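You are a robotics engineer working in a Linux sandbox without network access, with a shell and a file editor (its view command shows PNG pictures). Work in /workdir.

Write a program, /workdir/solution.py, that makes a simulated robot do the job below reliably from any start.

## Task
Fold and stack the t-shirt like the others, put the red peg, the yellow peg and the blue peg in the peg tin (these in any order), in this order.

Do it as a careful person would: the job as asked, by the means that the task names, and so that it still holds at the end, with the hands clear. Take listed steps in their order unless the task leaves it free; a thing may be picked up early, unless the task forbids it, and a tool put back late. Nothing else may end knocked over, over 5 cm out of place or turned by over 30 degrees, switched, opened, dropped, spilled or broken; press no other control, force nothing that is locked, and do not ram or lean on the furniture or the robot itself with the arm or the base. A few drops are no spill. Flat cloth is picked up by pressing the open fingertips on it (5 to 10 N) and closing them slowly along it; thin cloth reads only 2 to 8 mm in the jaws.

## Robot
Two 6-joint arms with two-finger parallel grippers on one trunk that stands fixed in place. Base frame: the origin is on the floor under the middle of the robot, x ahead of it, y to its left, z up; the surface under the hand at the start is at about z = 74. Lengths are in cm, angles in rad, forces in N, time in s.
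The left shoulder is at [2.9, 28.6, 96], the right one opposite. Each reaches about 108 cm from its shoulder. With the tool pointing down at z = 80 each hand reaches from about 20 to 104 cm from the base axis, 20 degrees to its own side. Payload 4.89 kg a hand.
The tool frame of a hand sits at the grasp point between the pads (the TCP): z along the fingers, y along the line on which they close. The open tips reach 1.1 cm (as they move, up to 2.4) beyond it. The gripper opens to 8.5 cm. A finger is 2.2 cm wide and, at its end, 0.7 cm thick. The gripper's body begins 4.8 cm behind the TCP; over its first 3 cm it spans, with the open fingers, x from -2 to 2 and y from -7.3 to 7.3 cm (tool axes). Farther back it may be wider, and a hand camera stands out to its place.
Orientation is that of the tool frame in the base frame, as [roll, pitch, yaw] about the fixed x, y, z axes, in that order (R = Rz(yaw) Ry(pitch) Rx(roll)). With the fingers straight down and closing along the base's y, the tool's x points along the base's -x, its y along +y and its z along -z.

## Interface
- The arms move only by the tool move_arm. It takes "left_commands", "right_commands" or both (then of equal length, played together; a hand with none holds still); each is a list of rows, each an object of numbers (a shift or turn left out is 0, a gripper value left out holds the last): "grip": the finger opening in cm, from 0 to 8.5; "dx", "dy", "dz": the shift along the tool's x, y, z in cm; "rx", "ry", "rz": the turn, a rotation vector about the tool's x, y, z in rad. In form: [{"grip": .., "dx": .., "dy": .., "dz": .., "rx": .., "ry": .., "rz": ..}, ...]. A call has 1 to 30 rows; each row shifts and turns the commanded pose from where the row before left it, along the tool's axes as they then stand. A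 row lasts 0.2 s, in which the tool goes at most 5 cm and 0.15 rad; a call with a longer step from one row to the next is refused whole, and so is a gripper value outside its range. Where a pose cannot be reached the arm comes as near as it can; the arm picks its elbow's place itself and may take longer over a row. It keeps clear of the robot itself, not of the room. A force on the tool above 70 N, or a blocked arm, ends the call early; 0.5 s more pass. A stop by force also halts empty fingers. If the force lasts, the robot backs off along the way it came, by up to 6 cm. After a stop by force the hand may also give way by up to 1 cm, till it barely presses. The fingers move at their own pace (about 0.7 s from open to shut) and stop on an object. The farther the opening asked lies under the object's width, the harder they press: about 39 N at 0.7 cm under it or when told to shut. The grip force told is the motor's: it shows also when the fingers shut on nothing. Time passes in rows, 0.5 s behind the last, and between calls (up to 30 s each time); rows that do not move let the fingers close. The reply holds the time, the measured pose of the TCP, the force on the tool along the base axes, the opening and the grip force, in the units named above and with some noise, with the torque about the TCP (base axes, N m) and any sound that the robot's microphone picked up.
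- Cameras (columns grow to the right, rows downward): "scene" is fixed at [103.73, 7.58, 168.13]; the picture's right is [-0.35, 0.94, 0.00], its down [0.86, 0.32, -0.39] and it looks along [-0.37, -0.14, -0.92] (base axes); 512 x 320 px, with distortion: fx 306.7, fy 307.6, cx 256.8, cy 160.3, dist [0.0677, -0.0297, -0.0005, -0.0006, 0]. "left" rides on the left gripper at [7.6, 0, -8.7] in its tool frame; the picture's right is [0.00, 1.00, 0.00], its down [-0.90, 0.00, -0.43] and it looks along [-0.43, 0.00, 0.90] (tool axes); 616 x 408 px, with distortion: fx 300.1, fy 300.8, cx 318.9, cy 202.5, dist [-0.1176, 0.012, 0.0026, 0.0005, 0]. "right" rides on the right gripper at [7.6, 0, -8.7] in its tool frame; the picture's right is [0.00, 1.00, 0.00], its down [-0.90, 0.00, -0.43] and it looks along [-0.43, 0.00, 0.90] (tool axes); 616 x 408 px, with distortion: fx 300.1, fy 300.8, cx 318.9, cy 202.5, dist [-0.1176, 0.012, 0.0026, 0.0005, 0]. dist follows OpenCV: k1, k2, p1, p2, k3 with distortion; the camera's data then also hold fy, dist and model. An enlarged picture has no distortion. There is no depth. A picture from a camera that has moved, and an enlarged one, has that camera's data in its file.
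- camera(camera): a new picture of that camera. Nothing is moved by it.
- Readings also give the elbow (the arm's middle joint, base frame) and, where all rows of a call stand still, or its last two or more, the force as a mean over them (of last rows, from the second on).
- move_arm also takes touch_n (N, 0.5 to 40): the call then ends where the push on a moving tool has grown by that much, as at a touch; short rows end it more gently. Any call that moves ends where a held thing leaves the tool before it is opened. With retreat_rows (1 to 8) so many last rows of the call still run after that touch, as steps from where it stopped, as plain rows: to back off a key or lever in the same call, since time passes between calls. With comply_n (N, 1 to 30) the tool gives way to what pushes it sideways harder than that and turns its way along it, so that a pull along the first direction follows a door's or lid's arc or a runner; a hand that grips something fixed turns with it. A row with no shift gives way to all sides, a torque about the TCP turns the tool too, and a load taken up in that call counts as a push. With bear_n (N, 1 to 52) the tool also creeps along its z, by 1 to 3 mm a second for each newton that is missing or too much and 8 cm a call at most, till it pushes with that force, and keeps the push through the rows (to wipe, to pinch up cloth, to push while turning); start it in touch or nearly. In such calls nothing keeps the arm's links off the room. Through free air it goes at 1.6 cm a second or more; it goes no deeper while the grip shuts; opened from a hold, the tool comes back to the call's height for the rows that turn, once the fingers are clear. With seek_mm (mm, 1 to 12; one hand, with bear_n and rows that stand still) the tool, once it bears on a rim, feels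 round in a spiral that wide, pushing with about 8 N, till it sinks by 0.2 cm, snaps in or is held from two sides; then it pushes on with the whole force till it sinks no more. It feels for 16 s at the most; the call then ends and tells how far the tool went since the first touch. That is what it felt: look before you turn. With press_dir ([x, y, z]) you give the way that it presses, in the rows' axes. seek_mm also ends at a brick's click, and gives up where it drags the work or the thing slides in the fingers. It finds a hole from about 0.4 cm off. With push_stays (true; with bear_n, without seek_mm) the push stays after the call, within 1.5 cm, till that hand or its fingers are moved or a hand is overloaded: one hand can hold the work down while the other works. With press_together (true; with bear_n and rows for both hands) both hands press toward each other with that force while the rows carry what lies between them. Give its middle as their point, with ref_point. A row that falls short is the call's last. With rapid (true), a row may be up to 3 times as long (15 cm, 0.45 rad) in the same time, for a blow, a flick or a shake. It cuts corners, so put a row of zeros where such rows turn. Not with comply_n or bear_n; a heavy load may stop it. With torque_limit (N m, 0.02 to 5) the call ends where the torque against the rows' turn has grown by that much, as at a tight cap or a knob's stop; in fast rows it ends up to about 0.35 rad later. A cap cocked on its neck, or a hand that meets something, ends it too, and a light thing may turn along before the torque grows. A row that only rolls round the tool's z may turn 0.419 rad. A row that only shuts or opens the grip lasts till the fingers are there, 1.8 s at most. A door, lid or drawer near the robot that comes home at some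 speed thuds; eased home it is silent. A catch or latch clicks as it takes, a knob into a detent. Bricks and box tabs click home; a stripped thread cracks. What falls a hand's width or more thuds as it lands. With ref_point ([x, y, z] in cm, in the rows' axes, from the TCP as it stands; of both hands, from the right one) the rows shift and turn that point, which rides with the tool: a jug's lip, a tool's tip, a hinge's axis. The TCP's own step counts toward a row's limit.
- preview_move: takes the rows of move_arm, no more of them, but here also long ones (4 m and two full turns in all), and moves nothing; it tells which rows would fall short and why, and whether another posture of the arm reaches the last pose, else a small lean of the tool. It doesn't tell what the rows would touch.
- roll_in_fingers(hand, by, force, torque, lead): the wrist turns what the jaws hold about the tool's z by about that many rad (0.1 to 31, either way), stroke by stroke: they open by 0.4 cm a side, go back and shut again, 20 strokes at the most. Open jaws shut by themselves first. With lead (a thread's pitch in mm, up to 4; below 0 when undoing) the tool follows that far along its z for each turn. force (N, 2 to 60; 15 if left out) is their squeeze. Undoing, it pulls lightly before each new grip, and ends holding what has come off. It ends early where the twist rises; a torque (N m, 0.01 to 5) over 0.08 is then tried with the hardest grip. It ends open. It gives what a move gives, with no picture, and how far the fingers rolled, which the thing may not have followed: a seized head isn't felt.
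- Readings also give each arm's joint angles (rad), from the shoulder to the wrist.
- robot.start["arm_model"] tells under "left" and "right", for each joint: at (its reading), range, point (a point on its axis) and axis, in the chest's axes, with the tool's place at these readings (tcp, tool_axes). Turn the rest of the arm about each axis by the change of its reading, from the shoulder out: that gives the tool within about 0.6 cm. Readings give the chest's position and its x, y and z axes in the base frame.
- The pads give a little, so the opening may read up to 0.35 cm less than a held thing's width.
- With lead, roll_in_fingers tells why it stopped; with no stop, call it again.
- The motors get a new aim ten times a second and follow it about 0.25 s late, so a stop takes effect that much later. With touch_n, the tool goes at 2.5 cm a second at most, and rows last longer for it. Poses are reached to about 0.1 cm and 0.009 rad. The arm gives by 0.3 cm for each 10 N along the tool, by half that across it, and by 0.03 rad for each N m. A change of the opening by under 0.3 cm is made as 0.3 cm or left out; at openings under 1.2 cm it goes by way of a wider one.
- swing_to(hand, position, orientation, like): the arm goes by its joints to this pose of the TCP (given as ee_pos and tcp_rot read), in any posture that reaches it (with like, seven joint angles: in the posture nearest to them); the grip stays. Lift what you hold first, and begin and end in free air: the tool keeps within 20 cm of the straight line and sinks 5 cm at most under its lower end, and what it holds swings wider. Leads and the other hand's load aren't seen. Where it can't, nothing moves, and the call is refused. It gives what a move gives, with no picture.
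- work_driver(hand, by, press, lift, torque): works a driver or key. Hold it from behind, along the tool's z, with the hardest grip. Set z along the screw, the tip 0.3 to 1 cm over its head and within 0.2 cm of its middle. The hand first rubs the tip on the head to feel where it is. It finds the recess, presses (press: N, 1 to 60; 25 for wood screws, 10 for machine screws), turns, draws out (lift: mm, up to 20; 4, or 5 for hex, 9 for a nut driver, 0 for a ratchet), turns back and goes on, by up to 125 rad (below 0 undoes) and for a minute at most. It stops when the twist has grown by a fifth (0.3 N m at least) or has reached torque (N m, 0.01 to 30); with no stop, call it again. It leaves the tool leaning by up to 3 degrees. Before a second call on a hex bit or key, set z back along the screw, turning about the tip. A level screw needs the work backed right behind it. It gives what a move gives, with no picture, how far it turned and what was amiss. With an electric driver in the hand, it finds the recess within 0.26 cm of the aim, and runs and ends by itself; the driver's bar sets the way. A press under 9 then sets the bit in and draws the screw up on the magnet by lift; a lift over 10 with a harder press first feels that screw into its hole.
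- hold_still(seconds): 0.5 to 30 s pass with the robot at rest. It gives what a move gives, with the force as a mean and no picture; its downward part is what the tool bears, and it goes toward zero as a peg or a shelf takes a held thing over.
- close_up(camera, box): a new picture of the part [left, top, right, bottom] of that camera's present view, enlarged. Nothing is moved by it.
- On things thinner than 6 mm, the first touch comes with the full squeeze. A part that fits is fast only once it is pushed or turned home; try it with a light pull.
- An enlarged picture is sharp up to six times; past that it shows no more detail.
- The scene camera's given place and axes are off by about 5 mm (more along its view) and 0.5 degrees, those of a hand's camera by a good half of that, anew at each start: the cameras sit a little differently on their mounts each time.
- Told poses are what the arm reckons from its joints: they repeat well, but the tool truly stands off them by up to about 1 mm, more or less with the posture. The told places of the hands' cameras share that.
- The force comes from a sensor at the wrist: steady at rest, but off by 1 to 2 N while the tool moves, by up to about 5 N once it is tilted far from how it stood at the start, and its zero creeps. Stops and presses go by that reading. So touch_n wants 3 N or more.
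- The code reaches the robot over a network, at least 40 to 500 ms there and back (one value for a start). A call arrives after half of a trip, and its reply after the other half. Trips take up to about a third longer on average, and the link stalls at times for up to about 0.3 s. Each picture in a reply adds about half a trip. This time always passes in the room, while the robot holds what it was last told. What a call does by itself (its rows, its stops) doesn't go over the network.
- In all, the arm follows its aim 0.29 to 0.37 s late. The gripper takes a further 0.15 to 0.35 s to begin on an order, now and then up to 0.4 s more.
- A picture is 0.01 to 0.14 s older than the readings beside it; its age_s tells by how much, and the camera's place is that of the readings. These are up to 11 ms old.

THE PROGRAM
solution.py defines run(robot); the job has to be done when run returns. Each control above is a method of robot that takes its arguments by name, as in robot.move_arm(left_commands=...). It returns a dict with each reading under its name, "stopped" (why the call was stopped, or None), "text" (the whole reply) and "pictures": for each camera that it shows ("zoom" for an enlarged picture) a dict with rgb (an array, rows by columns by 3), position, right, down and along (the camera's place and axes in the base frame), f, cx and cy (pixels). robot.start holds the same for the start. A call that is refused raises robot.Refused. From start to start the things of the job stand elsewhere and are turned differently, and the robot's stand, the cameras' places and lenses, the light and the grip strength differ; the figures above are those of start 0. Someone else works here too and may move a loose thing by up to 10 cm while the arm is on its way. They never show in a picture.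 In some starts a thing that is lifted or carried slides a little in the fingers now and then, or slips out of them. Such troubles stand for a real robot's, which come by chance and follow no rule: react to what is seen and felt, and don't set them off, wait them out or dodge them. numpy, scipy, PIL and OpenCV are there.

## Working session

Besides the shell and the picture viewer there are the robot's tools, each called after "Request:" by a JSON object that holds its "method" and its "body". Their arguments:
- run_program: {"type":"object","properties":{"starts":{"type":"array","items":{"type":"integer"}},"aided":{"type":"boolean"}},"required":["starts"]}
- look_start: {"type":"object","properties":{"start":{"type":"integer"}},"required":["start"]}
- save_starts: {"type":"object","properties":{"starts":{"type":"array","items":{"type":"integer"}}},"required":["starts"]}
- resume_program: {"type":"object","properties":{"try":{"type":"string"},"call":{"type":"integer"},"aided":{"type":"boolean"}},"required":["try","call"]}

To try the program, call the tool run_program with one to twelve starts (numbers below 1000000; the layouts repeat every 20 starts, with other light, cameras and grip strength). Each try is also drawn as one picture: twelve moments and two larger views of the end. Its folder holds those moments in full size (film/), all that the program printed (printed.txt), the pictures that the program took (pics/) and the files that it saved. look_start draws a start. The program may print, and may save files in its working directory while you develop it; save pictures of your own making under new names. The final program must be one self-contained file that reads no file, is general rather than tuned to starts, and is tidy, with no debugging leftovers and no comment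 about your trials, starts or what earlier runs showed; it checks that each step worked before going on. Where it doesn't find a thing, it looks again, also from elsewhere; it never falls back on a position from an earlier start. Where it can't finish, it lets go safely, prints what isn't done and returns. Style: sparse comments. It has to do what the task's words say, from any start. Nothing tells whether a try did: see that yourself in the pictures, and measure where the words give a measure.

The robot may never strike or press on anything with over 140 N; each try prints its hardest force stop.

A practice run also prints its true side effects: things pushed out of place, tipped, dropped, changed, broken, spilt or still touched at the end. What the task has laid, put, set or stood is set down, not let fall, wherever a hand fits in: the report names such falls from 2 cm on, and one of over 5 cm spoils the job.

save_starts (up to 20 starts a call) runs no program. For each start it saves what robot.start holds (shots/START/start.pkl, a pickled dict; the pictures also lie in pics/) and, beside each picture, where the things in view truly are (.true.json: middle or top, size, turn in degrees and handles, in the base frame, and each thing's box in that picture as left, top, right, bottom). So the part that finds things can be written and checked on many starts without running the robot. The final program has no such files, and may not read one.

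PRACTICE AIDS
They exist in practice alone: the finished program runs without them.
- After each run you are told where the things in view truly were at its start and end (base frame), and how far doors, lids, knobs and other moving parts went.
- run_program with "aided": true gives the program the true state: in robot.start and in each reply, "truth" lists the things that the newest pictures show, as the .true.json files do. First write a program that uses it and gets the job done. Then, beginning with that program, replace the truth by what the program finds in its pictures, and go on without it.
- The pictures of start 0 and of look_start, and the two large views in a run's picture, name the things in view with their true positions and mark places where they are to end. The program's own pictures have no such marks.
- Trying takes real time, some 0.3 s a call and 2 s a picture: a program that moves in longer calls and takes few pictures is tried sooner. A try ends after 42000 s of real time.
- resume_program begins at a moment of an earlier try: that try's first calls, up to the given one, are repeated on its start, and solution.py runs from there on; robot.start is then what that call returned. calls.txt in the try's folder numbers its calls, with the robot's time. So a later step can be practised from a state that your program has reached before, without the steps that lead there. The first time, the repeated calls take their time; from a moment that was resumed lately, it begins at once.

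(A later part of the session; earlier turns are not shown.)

View /workdir/v/b.png

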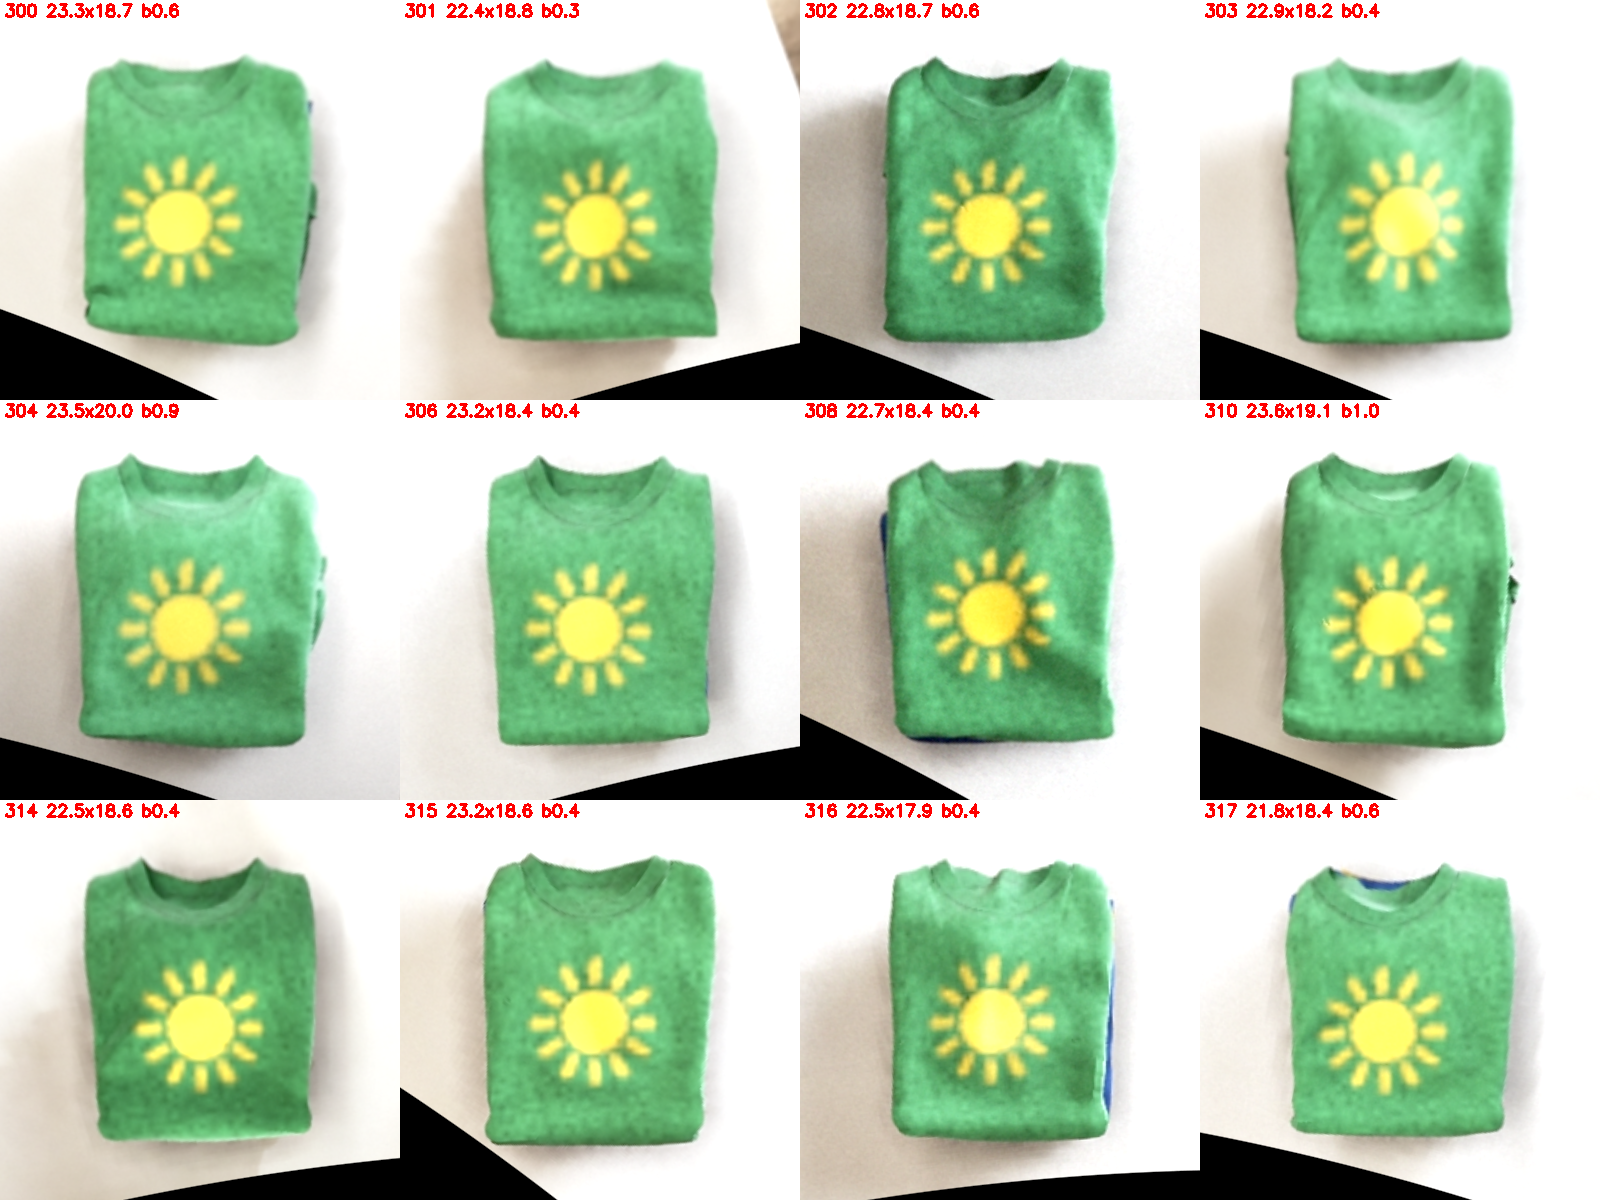

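View /workdir/runs/018_start316/film.png

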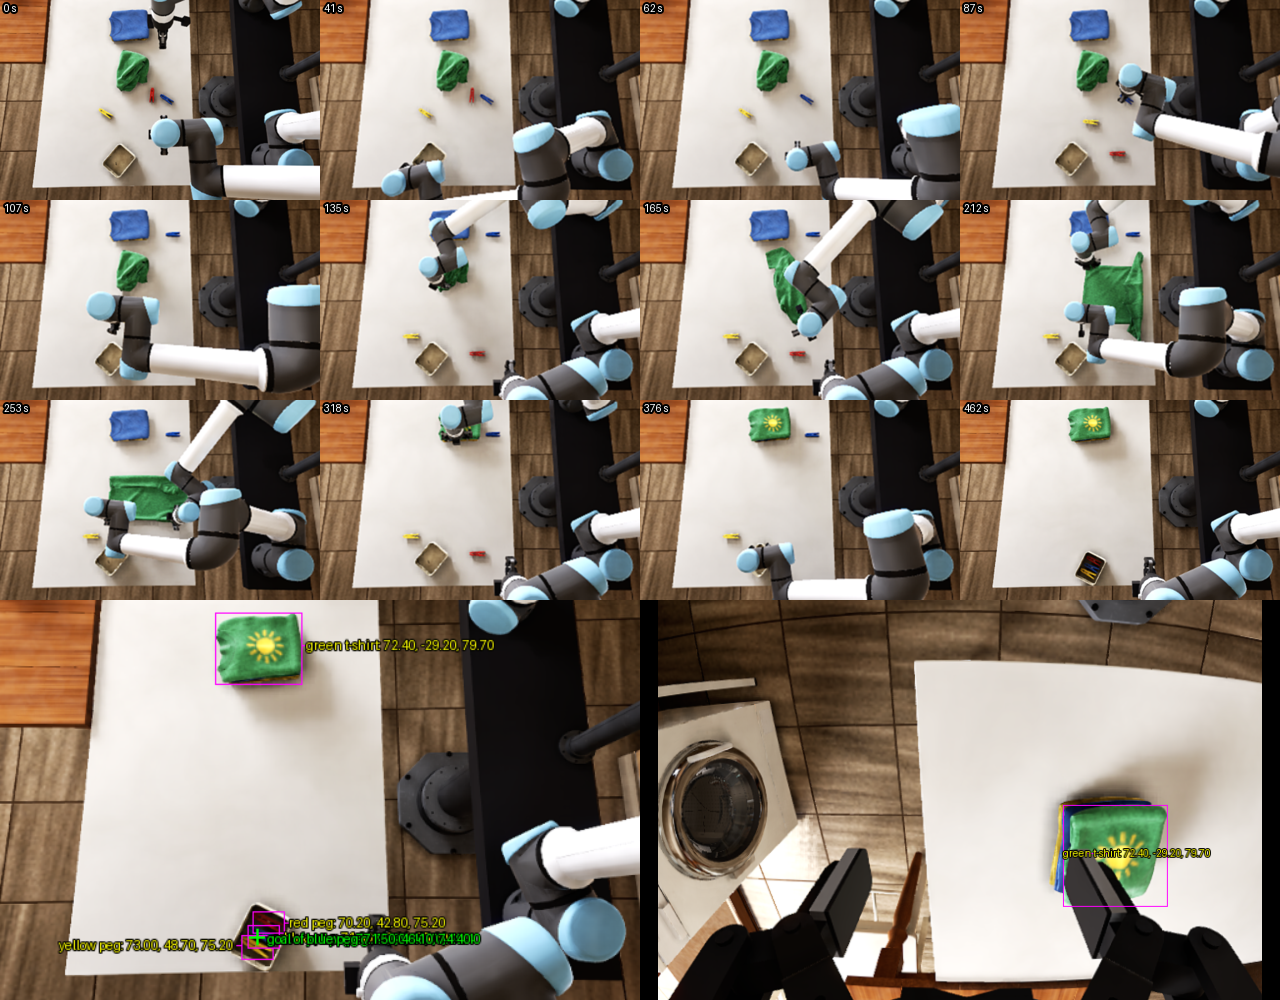

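```bash
cd /workdir; ls runs | tail -15; ls runs/018_start316 runs/018_start316/pics | head -150; wc -l solution.py
```

```text
017_start217
017_start218
017_start219
018_start300
018_start301
018_start302
018_start303
018_start304
018_start306
018_start308
018_start310
018_start314
018_start315
018_start316
018_start317
runs/018_start316:
calls.txt
film
film.png
pics
printed.txt
solution.py

runs/018_start316/pics:
000_left.json
000_left.png
000_right.json
000_right.png
000_scene.json
000_scene.png
002_left.json
002_left.png
003_right.json
003_right.png
005_left.json
005_left.png
006_right.json
006_right.png
009_right.json
009_right.png
015_left.json
015_left.png
028_left.json
028_left.png
030_left.json
030_left.png
043_left.json
043_left.png
055_left.json
055_left.png
068_left.json
068_left.png
069_right.json
069_right.png
071_left.json
071_left.png
072_right.json
072_right.png
075_left.json
075_left.png
087_left.json
087_left.png
088_right.json
088_right.png
091_left.json
091_left.png
092_right.json
092_right.png
094_left.json
094_left.png
095_right.json
095_right.png
104_left.json
104_left.png
105_right.json
105_right.png
114_left.json
114_left.png
115_right.json
115_right.png
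124_left.json
124_left.png
125_right.json
125_right.png
134_left.json
134_left.png
135_right.json
135_right.png
145_left.json
145_left.png
146_right.json
146_right.png
153_left.json
153_left.png
154_right.json
154_right.png
161_left.json
161_left.png
162_right.json
162_right.png
169_left.json
169_left.png
170_right.json
170_right.png
172_right.json
172_right.png
178_right.json
178_right.png
186_right.json
186_right.png
193_right.json
193_right.png
199_right.json
199_right.png
206_right.json
206_right.png
208_left.json
208_left.png
219_left.json
219_left.png
221_left.json
221_left.png
222_left.json
222_left.png
224_left.json
224_left.png
235_left.json
235_left.png
236_left.json
236_left.png
238_left.json
238_left.png
255_left.json
255_left.png
257_left.json
257_left.png
258_left.json
258_left.png
261_left.json
261_left.png
271_left.json
271_left.png
272_left.json
272_left.png
274_left.json
274_left.png
285_left.json
285_left.png
286_left.json
286_left.png
1350 solution.py
```

```bash
cd /workdir; cat src/c_job.py
```

```text
# The job

STATIONS = ((46, -10), (68, -10), (57, 6), (57, -26), (78, -2), (38, -18))
PEG_OPENING = 3.8
ROUNDING = 0.55    # of a folded shirt's edge, beyond what its top shows


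class Workplace:
    """The table and the rigid things on it."""

    def __init__(self, robot):
        self.arms = Arms(robot)
        self.views = []
        self.table = self.heap = self.pile = self.pile_home = self.tin = self.tin_home = None
        self.pegs = {}
        self.size = None                            # of a folded shirt
        self.near = self.far = self.middle = None   # the table's edge, and the far end and middle of the site
        self.site = []                              # what has to be free for the work on the shirt

    def rest(self, hand):
        return pose((48, 45 if hand == "left" else -56), 112, 0.0)

    def travel(self, poses, grip=OPEN, then=()):
        """Takes hands to their poses by way of free air, and any other hand aside."""
        aim = self.arms.aim
        to = {h: poses[h] if h in poses else self.rest(h) for h in HANDS}
        legs = [{**to, "grip": grip, "step": 11}]
        low = [h for h in HANDS if aim[h][2] < TABLE + 10 and dist(aim[h][:2], to[h][:2]) > 4]
        if low:
            legs.insert(0, {**{h: raised(aim[h], TABLE + 12 - aim[h][2]) for h in low}, "step": 8})
        return self.arms.move(*legs, *then)

    def search(self, what, finder, fresh=True):
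        """Runs finder on views of the whole table, from more and more places."""
        found = None if fresh or not self.views else finder(self.views)
        views = []
        for x, y in STATIONS:
            if found is not None:
                break
            self.travel({h: leaning(h, (x, y + 32 * SIDE[h]), 130, 0.0) for h in HANDS})
            views += [self.arms.look(h) for h in HANDS]
            if len(views) >= 4:
                self.views = views[-4:]
                found = finder(self.views)
        if found is None:
            raise GiveUp(f"{what} cannot be found")
        return found

    def peer(self, hand, xy, distance):
        yaw = angle(outward(hand, xy))
        for lean in np.arange(0, 1.0, 0.05):
            p = backed(pose(xy, TABLE, yaw, lean * outward(hand, xy)), distance)
            if reaches(hand, p):
                break
        self.travel({hand: p}, then=[{hand: p}])
        return self.arms.look(hand)

    def whole(self, cell=0.25):
        return Grid(self.table.centre, np.array([self.table.length, self.table.width]) / 2, cell)

    def peg_in(self, grid, views, colour):
        def allowed(xy):
            return self.table.grown(-2).distance(xy) == 0 and self.pile.distance(xy) > 2.5

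        for some in [views] + [[v] for v in views if len(views) > 1]:
            peg = find_peg(grid, some, colour, allowed)
            if peg:
                return peg
        return None

    def search_peg(self, colour, fresh):
        self.pegs[colour] = self.search(f"the {colour} peg", lambda v: self.peg_in(self.whole(), v, colour), fresh)

    def tin_in(self, grid, views):
        tin = find_tin(grid, views, self.table.grown(-1.5))
        return fit_rim(views[0], tin) if tin and len(views) == 1 else tin

    def survey(self):
        near, left = self.search("the table", lambda v: find_table(Grid((65, -10), np.array([45, 85]), 0.5), v))
        self.near = near
        self.table = Box((near + 40, left - 60), (1, 0), 80, 120)
        self.pile = self.search("the pile", lambda v: find_pile(self.whole(), v, TABLE + 4), False)
        shirt = self.search("the t-shirt", lambda v: Cloth.find(self.whole(), v, TABLE + 1.5), False)
        self.heap = Box.around(shirt.points)
        self.heap.top = TABLE + 9
        self.tin = self.search("the tin", lambda v: self.tin_in(self.whole(), v), False)
        for colour in PEGS:
            self.search_peg(colour, fresh=False)
        self.feel_pile()
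        self.size = np.array([self.pile.length, self.pile.width]) + 2 * ROUNDING
        self.middle = max(0.0, self.pile.corners()[:, 1].max() + 27)
        self.far = min(near + 43, 90.0)
        self.site = [Box((self.far - back, self.middle), (1, 0), 50, width) for back, width in ((28, 54), (21, 38))]
        shift = self.pile.local(self.dock(Box((self.far - 21, self.middle), (1, 0), 46, 26)).centre)
        self.site.append(Box(self.pile.at(*(shift / 2 + (-2, 2))), self.pile.axis, *(np.abs(shift) + self.size + 7)))
        note("dock shift", shift)
        note("survey", near, left, self.middle, self.pile, self.tin, self.heap.centre, self.pegs)

    def see_pile(self):
        def finder(grid, views):
            return find_pile(grid, views, self.pile.top - 0.8)

        top = self.pile.top
        self.pile = self.pinpoint("the pile", "right", self.pile, finder, 32)
        self.pile.top = top

    def feel_pile(self):
        """Takes the pile's height from a light touch."""
        for _ in range(3):
            self.see_pile()
            p = leaning("right", self.pile.at(-4.0), TABLE + 1, 0.0)
            self.travel({"right": raised(p, 14)}, 0.0, [{"right": raised(p, 8)}])
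            touched = not self.arms.move({"right": p, "step": 0.3}, touch_n=4)
            top = self.arms.measured("right")[2]
            self.arms.move({"right": raised(p, 14)})
            note("pile top", top, touched)
            if touched and top < TABLE + 8:
                self.pile.top = top
                return
        raise GiveUp("the pile's top cannot be felt")

    def dock(self, cloth):
        """The nearest place beside the cloth at which both hands can work over the pile."""
        pile = self.pile_home or self.pile
        best = (np.inf, None)
        for back, across in itertools.product(np.arange(0, 48, 3.0), repeat=2):
            dock = Box(pile.at(-back, across), pile.axis, 24, 20)
            rim = np.linspace(dock.corners(), np.roll(dock.corners(), 1, 0), 5).reshape(-1, 2)
            cost = back + across + 6 * (back * across > 0) + 3 * max(66 - dock.centre[0], 0)
            if cost < best[0] and self.table.distance(rim).max() == 0 and cloth.distance(rim).min() > 3.5:
                poses = {h: leaning(h, dock.at(14.5, 7.5 * SIDE[h]), pile.top + 25,
                                    angle(pile.axis) - SIDE[h] * math.pi / 2) for h in HANDS}
                cost += 80 * max(0.25, *(np.linalg.norm(p[4:]) for p in poses.values()))
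                if cost < best[0] and all(reaches(h, p) for h, p in poses.items()):
                    best = (cost, pile.moved(dock.centre))
        if best[1] is None:
            raise GiveUp("the pile cannot be brought within reach of both hands")
        return best[1]

    def dock_pile(self, cloth):
        self.see_pile()
        self.pile_home = self.pile_home or self.pile
        self.draw_pile(self.dock(cloth))

    def draw_pile(self, goal):
        """Slides the bare pile along under two fingertips."""
        note("draw to", goal)
        for _ in range(3):
            shift = goal.centre - self.pile.centre
            if np.linalg.norm(shift) < 2.5:
                return
            farther = max(self.pile.centre, goal.centre, key=lambda xy: dist(xy, shoulder("right")[:2]))
            p = level("right", farther, self.pile.top + 0.5 - shortfall(8), closing("right", perp(self.pile.axis)), 0.6)
            if p is None:
                break
            p = shifted(p, self.pile.centre - farther)
            self.travel({"right": raised(p, 6)}, 8.0, [{"right": p, "step": 3}])
            end = shifted(p, shift + 0.5 * unit(shift))
            self.arms.move({"right": p, "rows": 4}, {"right": end, "step": 1.8}, bear_n=9)
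            self.arms.bearing("right", 9)
            self.arms.move({"right": raised(self.arms.aim["right"], 8), "grip": OPEN})
            self.pile = self.pile.moved(goal.centre)
            self.see_pile()
        raise GiveUp("the pile cannot be moved")

    def push_pile(self, way, depth, shift):
        """Pushes the lowest shirt by the side that lies depth before the pile's middle; tells whether it could."""
        yaw = closing("right", perp(way))
        start = self.pile.centre - (self.size @ np.abs(self.pile.local(self.pile.centre + way)) / 2 + 4) * way
        p = level("right", start, TABLE + 0.3 - shortfall(OPEN), yaw, tilt=0.2 * way @ heading(yaw))
        if p is None:
            return False
        touch = shifted(p, self.pile.centre - (depth + 0.9) * way - start)
        end, clear = shifted(touch, shift), shifted(touch, shift - 3 * way)
        if not reaches("right", end):
            return False
        self.travel({"right": raised(p, 12)})
        if self.lower("right", p, 5) > 0.7:
            return False
        self.arms.move({"right": touch, "step": 1.0}, {"right": end, "step": 1.5}, {"right": end},
                       {"right": clear}, {"right": raised(clear, 12)})
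        self.pile = self.pile.moved(self.pile.centre + shift)
        view = self.peer("right", self.pile.centre, 34)
        stack = find_pile(Grid(self.pile.centre, 28, 0.25), [view], self.pile.top, is_stacked)
        note("pushed", self.pile, stack)
        if stack and stack.length < self.size[0] + 4 and stack.width < self.size[1] + 4:
            self.pile = self.pile.moved(stack.centre)
        return True

    def return_pile(self):
        """Pushes the pile back by its sides, learning where the fingers meet them."""
        home = self.pile_home
        if home is None:
            return
        depths = {side: self.size @ np.abs(side) / 2 for side in ((1, 0), (-1, 0), (0, 1), (0, -1))}
        for _ in range(8):
            along, across = -home.local(self.pile.centre)
            part = along if along < 15 else along - 7
            if abs(across) > max(0.2 * along, 0.9) and (0, np.sign(across)) in depths:
                side, shift = (0, np.sign(across)), (0, across)
            elif not -2.5 < along < 0.7 and (np.sign(along), 0) in depths:
                side, shift = (np.sign(along), 0), (part, np.clip(across, -0.3 * abs(part), 0.3 * abs(part)))
            else:
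                break
            way, shift = home.at(*side) - home.centre, home.at(*shift) - home.centre
            goal = self.pile.centre + shift
            if self.push_pile(way, depths[side], shift):
                depths[side] -= np.clip((goal - self.pile.centre) @ way, -1.5, 1.5)
            else:
                del depths[side]
        if dist(self.pile.centre, home.centre) > 4:
            raise GiveUp("the pile is not back in its place")

    def pinpoint(self, what, hand, thing, finder, distance=24):
        """Looks at a thing from close by, following it if it has been moved."""
        for _ in range(4):
            view = self.peer(hand, thing.centre, distance)
            found = finder(Grid(thing.centre, 0.8 * distance, 0.2), [view])
            if found and dist(found.centre, thing.centre) < 3:
                note("pinpoint", what, found)
                return found
            thing = found or self.search(what, lambda v: finder(self.whole(), v))
        raise GiveUp(f"{what} cannot be made out")

    def pinpoint_tin(self, hand):
        self.tin = self.pinpoint("the tin", hand, self.tin, self.tin_in)

    def pinpoint_peg(self, hand, colour):
        self.pegs[colour] = self.pinpoint(f"the {colour} peg", hand, self.pegs[colour],
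                                          lambda grid, views: self.peg_in(grid, views, colour))

    def handiest(self, *places):
        return min(HANDS, key=lambda h: max(dist(xy, shoulder(h)[:2]) for xy in places))

    def lower(self, hand, p, height=3.0):
        """Feels its way down to a pose and tells by how much it fell short."""
        self.arms.move({hand: raised(p, height)})
        self.arms.move({hand: p, "step": 0.5}, touch_n=8)
        return self.arms.measured(hand)[2] - p[2]

    def take(self, hand, p, opening, height):
        self.travel({hand: raised(p, 13)}, opening)
        if self.lower(hand, p, height) > 0.7:
            self.arms.move({hand: raised(p, 13)})
            return False
        self.arms.move({hand: self.arms.aim[hand], "grip": 0.0})
        return True

    def let_go(self, hand, opening):
        p = self.arms.aim[hand]
        self.arms.move({hand: p, "grip": opening}, {hand: backed(p, 5), "step": 2.5}, {hand: raised(backed(p, 5), 8)})

    def obstacles(self):
        return [self.pile] + [self.heap] * bool(self.heap)

    def room(self, thing, others, margin):
        """Places on the table for a thing, and how much room it has at each."""
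        places = Grid(self.table.centre, np.array([self.table.length, self.table.width]) / 2, 1.0).xy.reshape(-1, 2)
        rim = np.vstack([thing.corners(), (thing.corners() + np.roll(thing.corners(), 1, 0)) / 2]) - thing.centre
        points = places[:, None] + rim
        room = (np.array([self.table.length, self.table.width]) / 2 - np.abs(self.table.local(points))).min((1, 2)) - 1
        for box in self.site:
            room = np.minimum(room, box.distance(points).min(1))
        for box in others + self.obstacles():
            room = np.minimum(room, box.distance(points).min(1) - margin)
        return places, room

    def in_site(self, thing):
        return min(box.distance(np.vstack([thing.corners(), thing.centre])).min() for box in self.site) < 0.01

    def tin_grip(self, hand, goal):
        """The poses that hold the tin by a wall where it stands and at goal."""
        tin, best = self.tin, (np.inf, None)
        turn = wrap(2 * (angle(goal.axis) - angle(tin.axis))) / 2
        goal = goal.moved(goal.centre, heading(angle(tin.axis) + turn))
        for side in ((1, 0), (-1, 0), (0, 1), (0, -1)):
            spot = np.array(side) * (TIN[:2] / 2 - 0.2)
            yaw = closing(hand, tin.at(*spot) - tin.centre, turn)
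            for lean in sorted(np.arange(-0.7, 0.71, 0.1), key=abs):
                poses = [pose(box.at(*spot), TABLE + 2.2, y, lean * heading(y))
                         for box, y in ((tin, yaw), (goal, yaw + turn))]
                if abs(lean) < best[0] and all(reaches(hand, raised(p, dz)) for p in poses for dz in (0, 13)):
                    best = (abs(lean), poses)
        return best[1]

    def move_tin(self, goal):
        hand = self.handiest(self.tin.centre, goal.centre)
        for _ in range(4):
            self.pinpoint_tin(hand)
            if dist(self.tin.centre, goal.centre) < 1.5 and abs(self.tin.axis @ goal.axis) > 0.97:
                return
            poses = self.tin_grip(hand, goal)
            if poses is None:
                break
            if self.take(hand, poses[0], 3.2, 4.0):
                self.tin_home = self.tin_home or self.tin
                self.arms.move(*({hand: raised(p, 4), "step": 3} for p in poses))
                self.lower(hand, poses[1], 1.5)
                self.let_go(hand, 3.2)
                self.tin = goal
        raise GiveUp("the tin cannot be moved")

    def park_tin(self):
        hand = self.handiest(self.tin.centre)
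        places, room = self.room(self.tin, list(self.pegs.values()), 2.0)
        strain = np.maximum(np.linalg.norm(places - shoulder(hand)[:2], axis=1) - 96, 0)
        cost = np.linalg.norm(places - self.tin.centre, axis=1) + 2 * strain - 6 * np.minimum(room, 2)
        for i in np.argsort(np.where(room > 0.5, cost, np.inf))[:min(np.sum(room > 0.5), 60)]:
            if self.tin_grip(hand, self.tin.moved(places[i])):
                note("park tin", places[i], room[i])
                return self.move_tin(self.tin.moved(places[i]))
        raise GiveUp("there is no room for the tin")

    def set_down(self, hand, grasp, end):
        """Carries a peg over what lies in its way and lowers it; tells whether it got down."""
        here = self.arms.aim[hand]
        way = np.linspace(here, end, max(math.ceil(dist(here[:2], end[:2]) / 4), 2))
        below = [np.where(box.distance(way[:, :2]) < 9, box.top, TABLE + 1.6) for box in self.obstacles() + [self.tin]]
        dip = 4 * abs(math.sin(tilt_of(end) - tilt_of(grasp)))
        way[:, 2] = np.max(below, axis=0) + grasp[2] - TABLE + 0.8 + dip
        return (self.arms.move(*({hand: p} for p in way))
                and self.lower(hand, end, way[-1, 2] - end[2]) < max(2.6, dip + 1))

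    def carry_peg(self, hand, colour, goals, opening=PEG_OPENING):
        """Sets a peg down at the first of the goals that it fits, or else puts it back; tells whether it arrived."""
        def holding_at(box, play, tilt=0.0):
            p = level(hand, box.centre, box.top + 0.3, closing(hand, perp(box.axis)), play, np.clip(tilt, -0.4, 0.4))
            if p is None:
                raise GiveUp(f"the {colour} peg or its place is out of reach")
            return p

        self.pinpoint_peg(hand, colour)
        peg = self.pegs[colour]
        grasp = holding_at(peg, 0.2, tilt_of(holding_at(goals[0], 0.3)))
        ends = [holding_at(goal, 0.3, tilt_of(grasp)) for goal in goals]
        if not self.take(hand, grasp, PEG_OPENING, 3.0):
            return False
        for goal, end in zip(goals + [peg], ends + [grasp]):
            if 0.9 < self.arms.gap(hand) < 3.0 and self.set_down(hand, grasp, end):
                self.pegs[colour] = goal
                break
        arrived = self.pegs[colour] is not peg
        self.let_go(hand, opening if arrived else PEG_OPENING)
        return arrived

    def park_peg(self, colour):
        for _ in range(4):
            peg = self.pegs[colour]
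            others = [p for c, p in self.pegs.items() if c != colour] + [self.tin, self.tin_home or self.tin]
            places, room = self.room(peg.moved(peg.centre, (1, 0)), others, 2.5)
            costs = {}
            for h in HANDS:
                far = np.maximum(np.linalg.norm(places - shoulder(h)[:2], axis=1), dist(peg.centre, shoulder(h)[:2]))
                strain = np.maximum(far - 90, 0) + 8 * (h != self.handiest(self.tin.centre))
                costs[h] = 0.05 * np.linalg.norm(places - peg.centre, axis=1) + 0.5 * strain - np.minimum(room, 4)
                costs[h][room < 0.5] = np.inf
            hand = min(HANDS, key=lambda h: costs[h].min())
            i = np.argmin(costs[hand])
            note("park peg", colour, hand, places[i], room[i])
            if np.isinf(costs[hand][i]):
                break
            if self.carry_peg(hand, colour, [peg.moved(places[i], (1, 0))]):
                return
        raise GiveUp(f"the {colour} peg cannot be put aside")

    def clear_site(self):
        for _ in range(3):
            if self.in_site(self.tin):
                self.park_tin()
            strays = [colour for colour in PEGS if self.in_site(self.pegs[colour])]
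            for colour in strays:
                self.park_peg(colour)
            if not strays:
                return
            for i, colour in enumerate(PEGS):
                self.search_peg(colour, fresh=i == 0)

    def pegs_inside(self, hand):
        """Looks into the tin; gives the places of the pegs that lie in it."""
        self.pinpoint_tin(hand)
        view, grid = self.arms.look(hand), Grid(self.tin.centre, 9, 0.15)
        inner = self.tin.grown(-0.25).distance(grid.xy) == 0
        masks = {colour: grid.agreed([view], TABLE + 1.6, COLOURS[colour])[0] & inner for colour in PEGS}
        return {colour: grid.xy[m] for colour, m in masks.items() if m.sum() * grid.cell ** 2 > 3}

    def return_tin(self):
        if self.tin_home:
            self.move_tin(self.tin_home)

    def fill_tin(self):
        self.pile.top += 4    # the shirt on it
        for _ in range(9):
            inside = self.pegs_inside(self.handiest(self.tin.centre))
            note("inside", {c: p.mean(0) for c, p in inside.items()})
            todo = [colour for colour in PEGS if colour not in inside]
            if not todo:
                return
            colour = todo[0]
            hand = self.handiest(self.tin.centre, self.pegs[colour].centre)
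            if max(dist(thing.centre, shoulder(hand)[:2]) for thing in (self.tin, self.pegs[colour])) > 101:
                halfway = self.pegs[colour].moved((self.near + 12, self.middle), (1, 0))
                self.carry_peg(self.handiest(self.pegs[colour].centre), colour, [halfway])
                continue
            taken = self.tin.local(np.vstack([np.empty((0, 2)), *inside.values()]))[:, 0]
            slot = min((-3.1, 3.1, 0.0), key=lambda s: np.sum(np.abs(taken - s) < 1.7))
            goals = [Box(self.tin.at(s), perp(self.tin.axis), 8, 2.1, TABLE + 0.4) for s in (slot, 0.0)]
            self.carry_peg(hand, colour, goals, 2.8)
        raise GiveUp("not all pegs are in the tin")
```

```bash
cd /workdir; cut -c1-200 runs/018_start316/calls.txt | sed -n '195,300p'; cat dev/vt.py; cat dev/mont.py; cmp solution.py runs/018_start316/solution.py && echo same
```

```text
195 375.8 s move_arm
196 376.7 s move_arm
197 379.4 s move_arm
198 381.6 s move_arm
199 383.5 s move_arm
200 383.6 s camera
201 384.9 s camera
202 386.5 s move_arm
203 386.6 s camera
204 388.4 s move_arm
205 389.7 s move_arm
206 391.6 s move_arm
207 393.1 s move_arm
208 395.6 s move_arm
209 396.5 s move_arm
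210 397.7 s move_arm
211 398.9 s move_arm
212 399.8 s move_arm
213 400.9 s move_arm
214 403.4 s move_arm
215 404.4 s move_arm
216 406.2 s move_arm
217 408.5 s move_arm
218 410.5 s move_arm
219 410.6 s camera
220 413.6 s move_arm
221 413.7 s camera
222 414.9 s camera
223 417.4 s move_arm
224 417.5 s camera
225 420.0 s move_arm
226 421.3 s move_arm
227 423.2 s move_arm
228 424.8 s move_arm
229 427.2 s move_arm
230 428.2 s move_arm
231 430.9 s move_arm
232 433.1 s move_arm
233 435.0 s move_arm
234 435.1 s camera
235 436.1 s camera
236 438.6 s move_arm
237 438.6 s camera
238 440.7 s move_arm
239 442.0 s move_arm
240 444.1 s move_arm
241 445.6 s move_arm
242 450.4 s move_arm
243 451.3 s move_arm
244 454.2 s move_arm
245 456.5 s move_arm
246 458.4 s move_arm
247 458.5 s camera
248 460.0 s camera
249 462.2 s move_arm
import sys,os,json,glob,time,pickle
src=''.join(open(f'/workdir/src/{n}.py').read() for n in ['a_motion','b_vision'])
VERB=[0]
def note(*a,**k):
    if VERB[0]: print('   ',*a)
exec(src)
np.set_printoptions(precision=1,suppress=True,linewidth=200)
def view(f,gap=8.5):
    p=json.load(open(f[:-4]+'.json')); p['rgb']=cv2.imread(f)[...,::-1].copy()
    y=np.array(p['right']); dn=np.array(p['down']); al=np.array(p['along'])
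    z=unit(-0.43*dn+0.903*al); x=np.cross(y,z); R=np.c_[x,y,z]
    return View(p,(np.array(p['position'])-R@[7.6,0,-8.7],R),gap)
def show(grid,v,z=74.4):
    rgb,seen=grid.sample(v,z); im=np.clip(rgb[...,::-1]*210,0,255).astype(np.uint8); im[~seen]//=3
    return im
def up(im): return np.ascontiguousarray(im[::-1,::-1])
import sys,cv2,numpy as np,os
def mont(files,out,cols=3,w=512):
    ims=[]
    for f in files:
        im=cv2.imread(f); h=int(w*408/616)
        s=min(w/im.shape[1],h/im.shape[0]); im=cv2.resize(im,None,fx=s,fy=s,interpolation=cv2.INTER_AREA if s<1 else cv2.INTER_CUBIC)
        c=np.zeros((h,w,3),np.uint8); c[:im.shape[0],:im.shape[1]]=im[:h,:w]
        p=f.split('/'); t=(p[-3].split('_')[-1] if len(p)>2 and p[-2] in('pics','film') else p[-2].split('_')[-1])+' '+p[-1][:-4]
        cv2.putText(c,t,(4,16),0,0.5,(0,0,0),3); cv2.putText(c,t,(4,16),0,0.5,(0,255,255),1)
        ims.append(c)
    while len(ims)%cols: ims.append(np.zeros_like(ims[0]))
    cv2.imwrite(out,np.vstack([np.hstack(ims[i:i+cols]) for i in range(0,len(ims),cols)]))
if __name__=='__main__':
    mont(sys.argv[4:],sys.argv[1],int(sys.argv[2]),int(sys.argv[3]))
same
```

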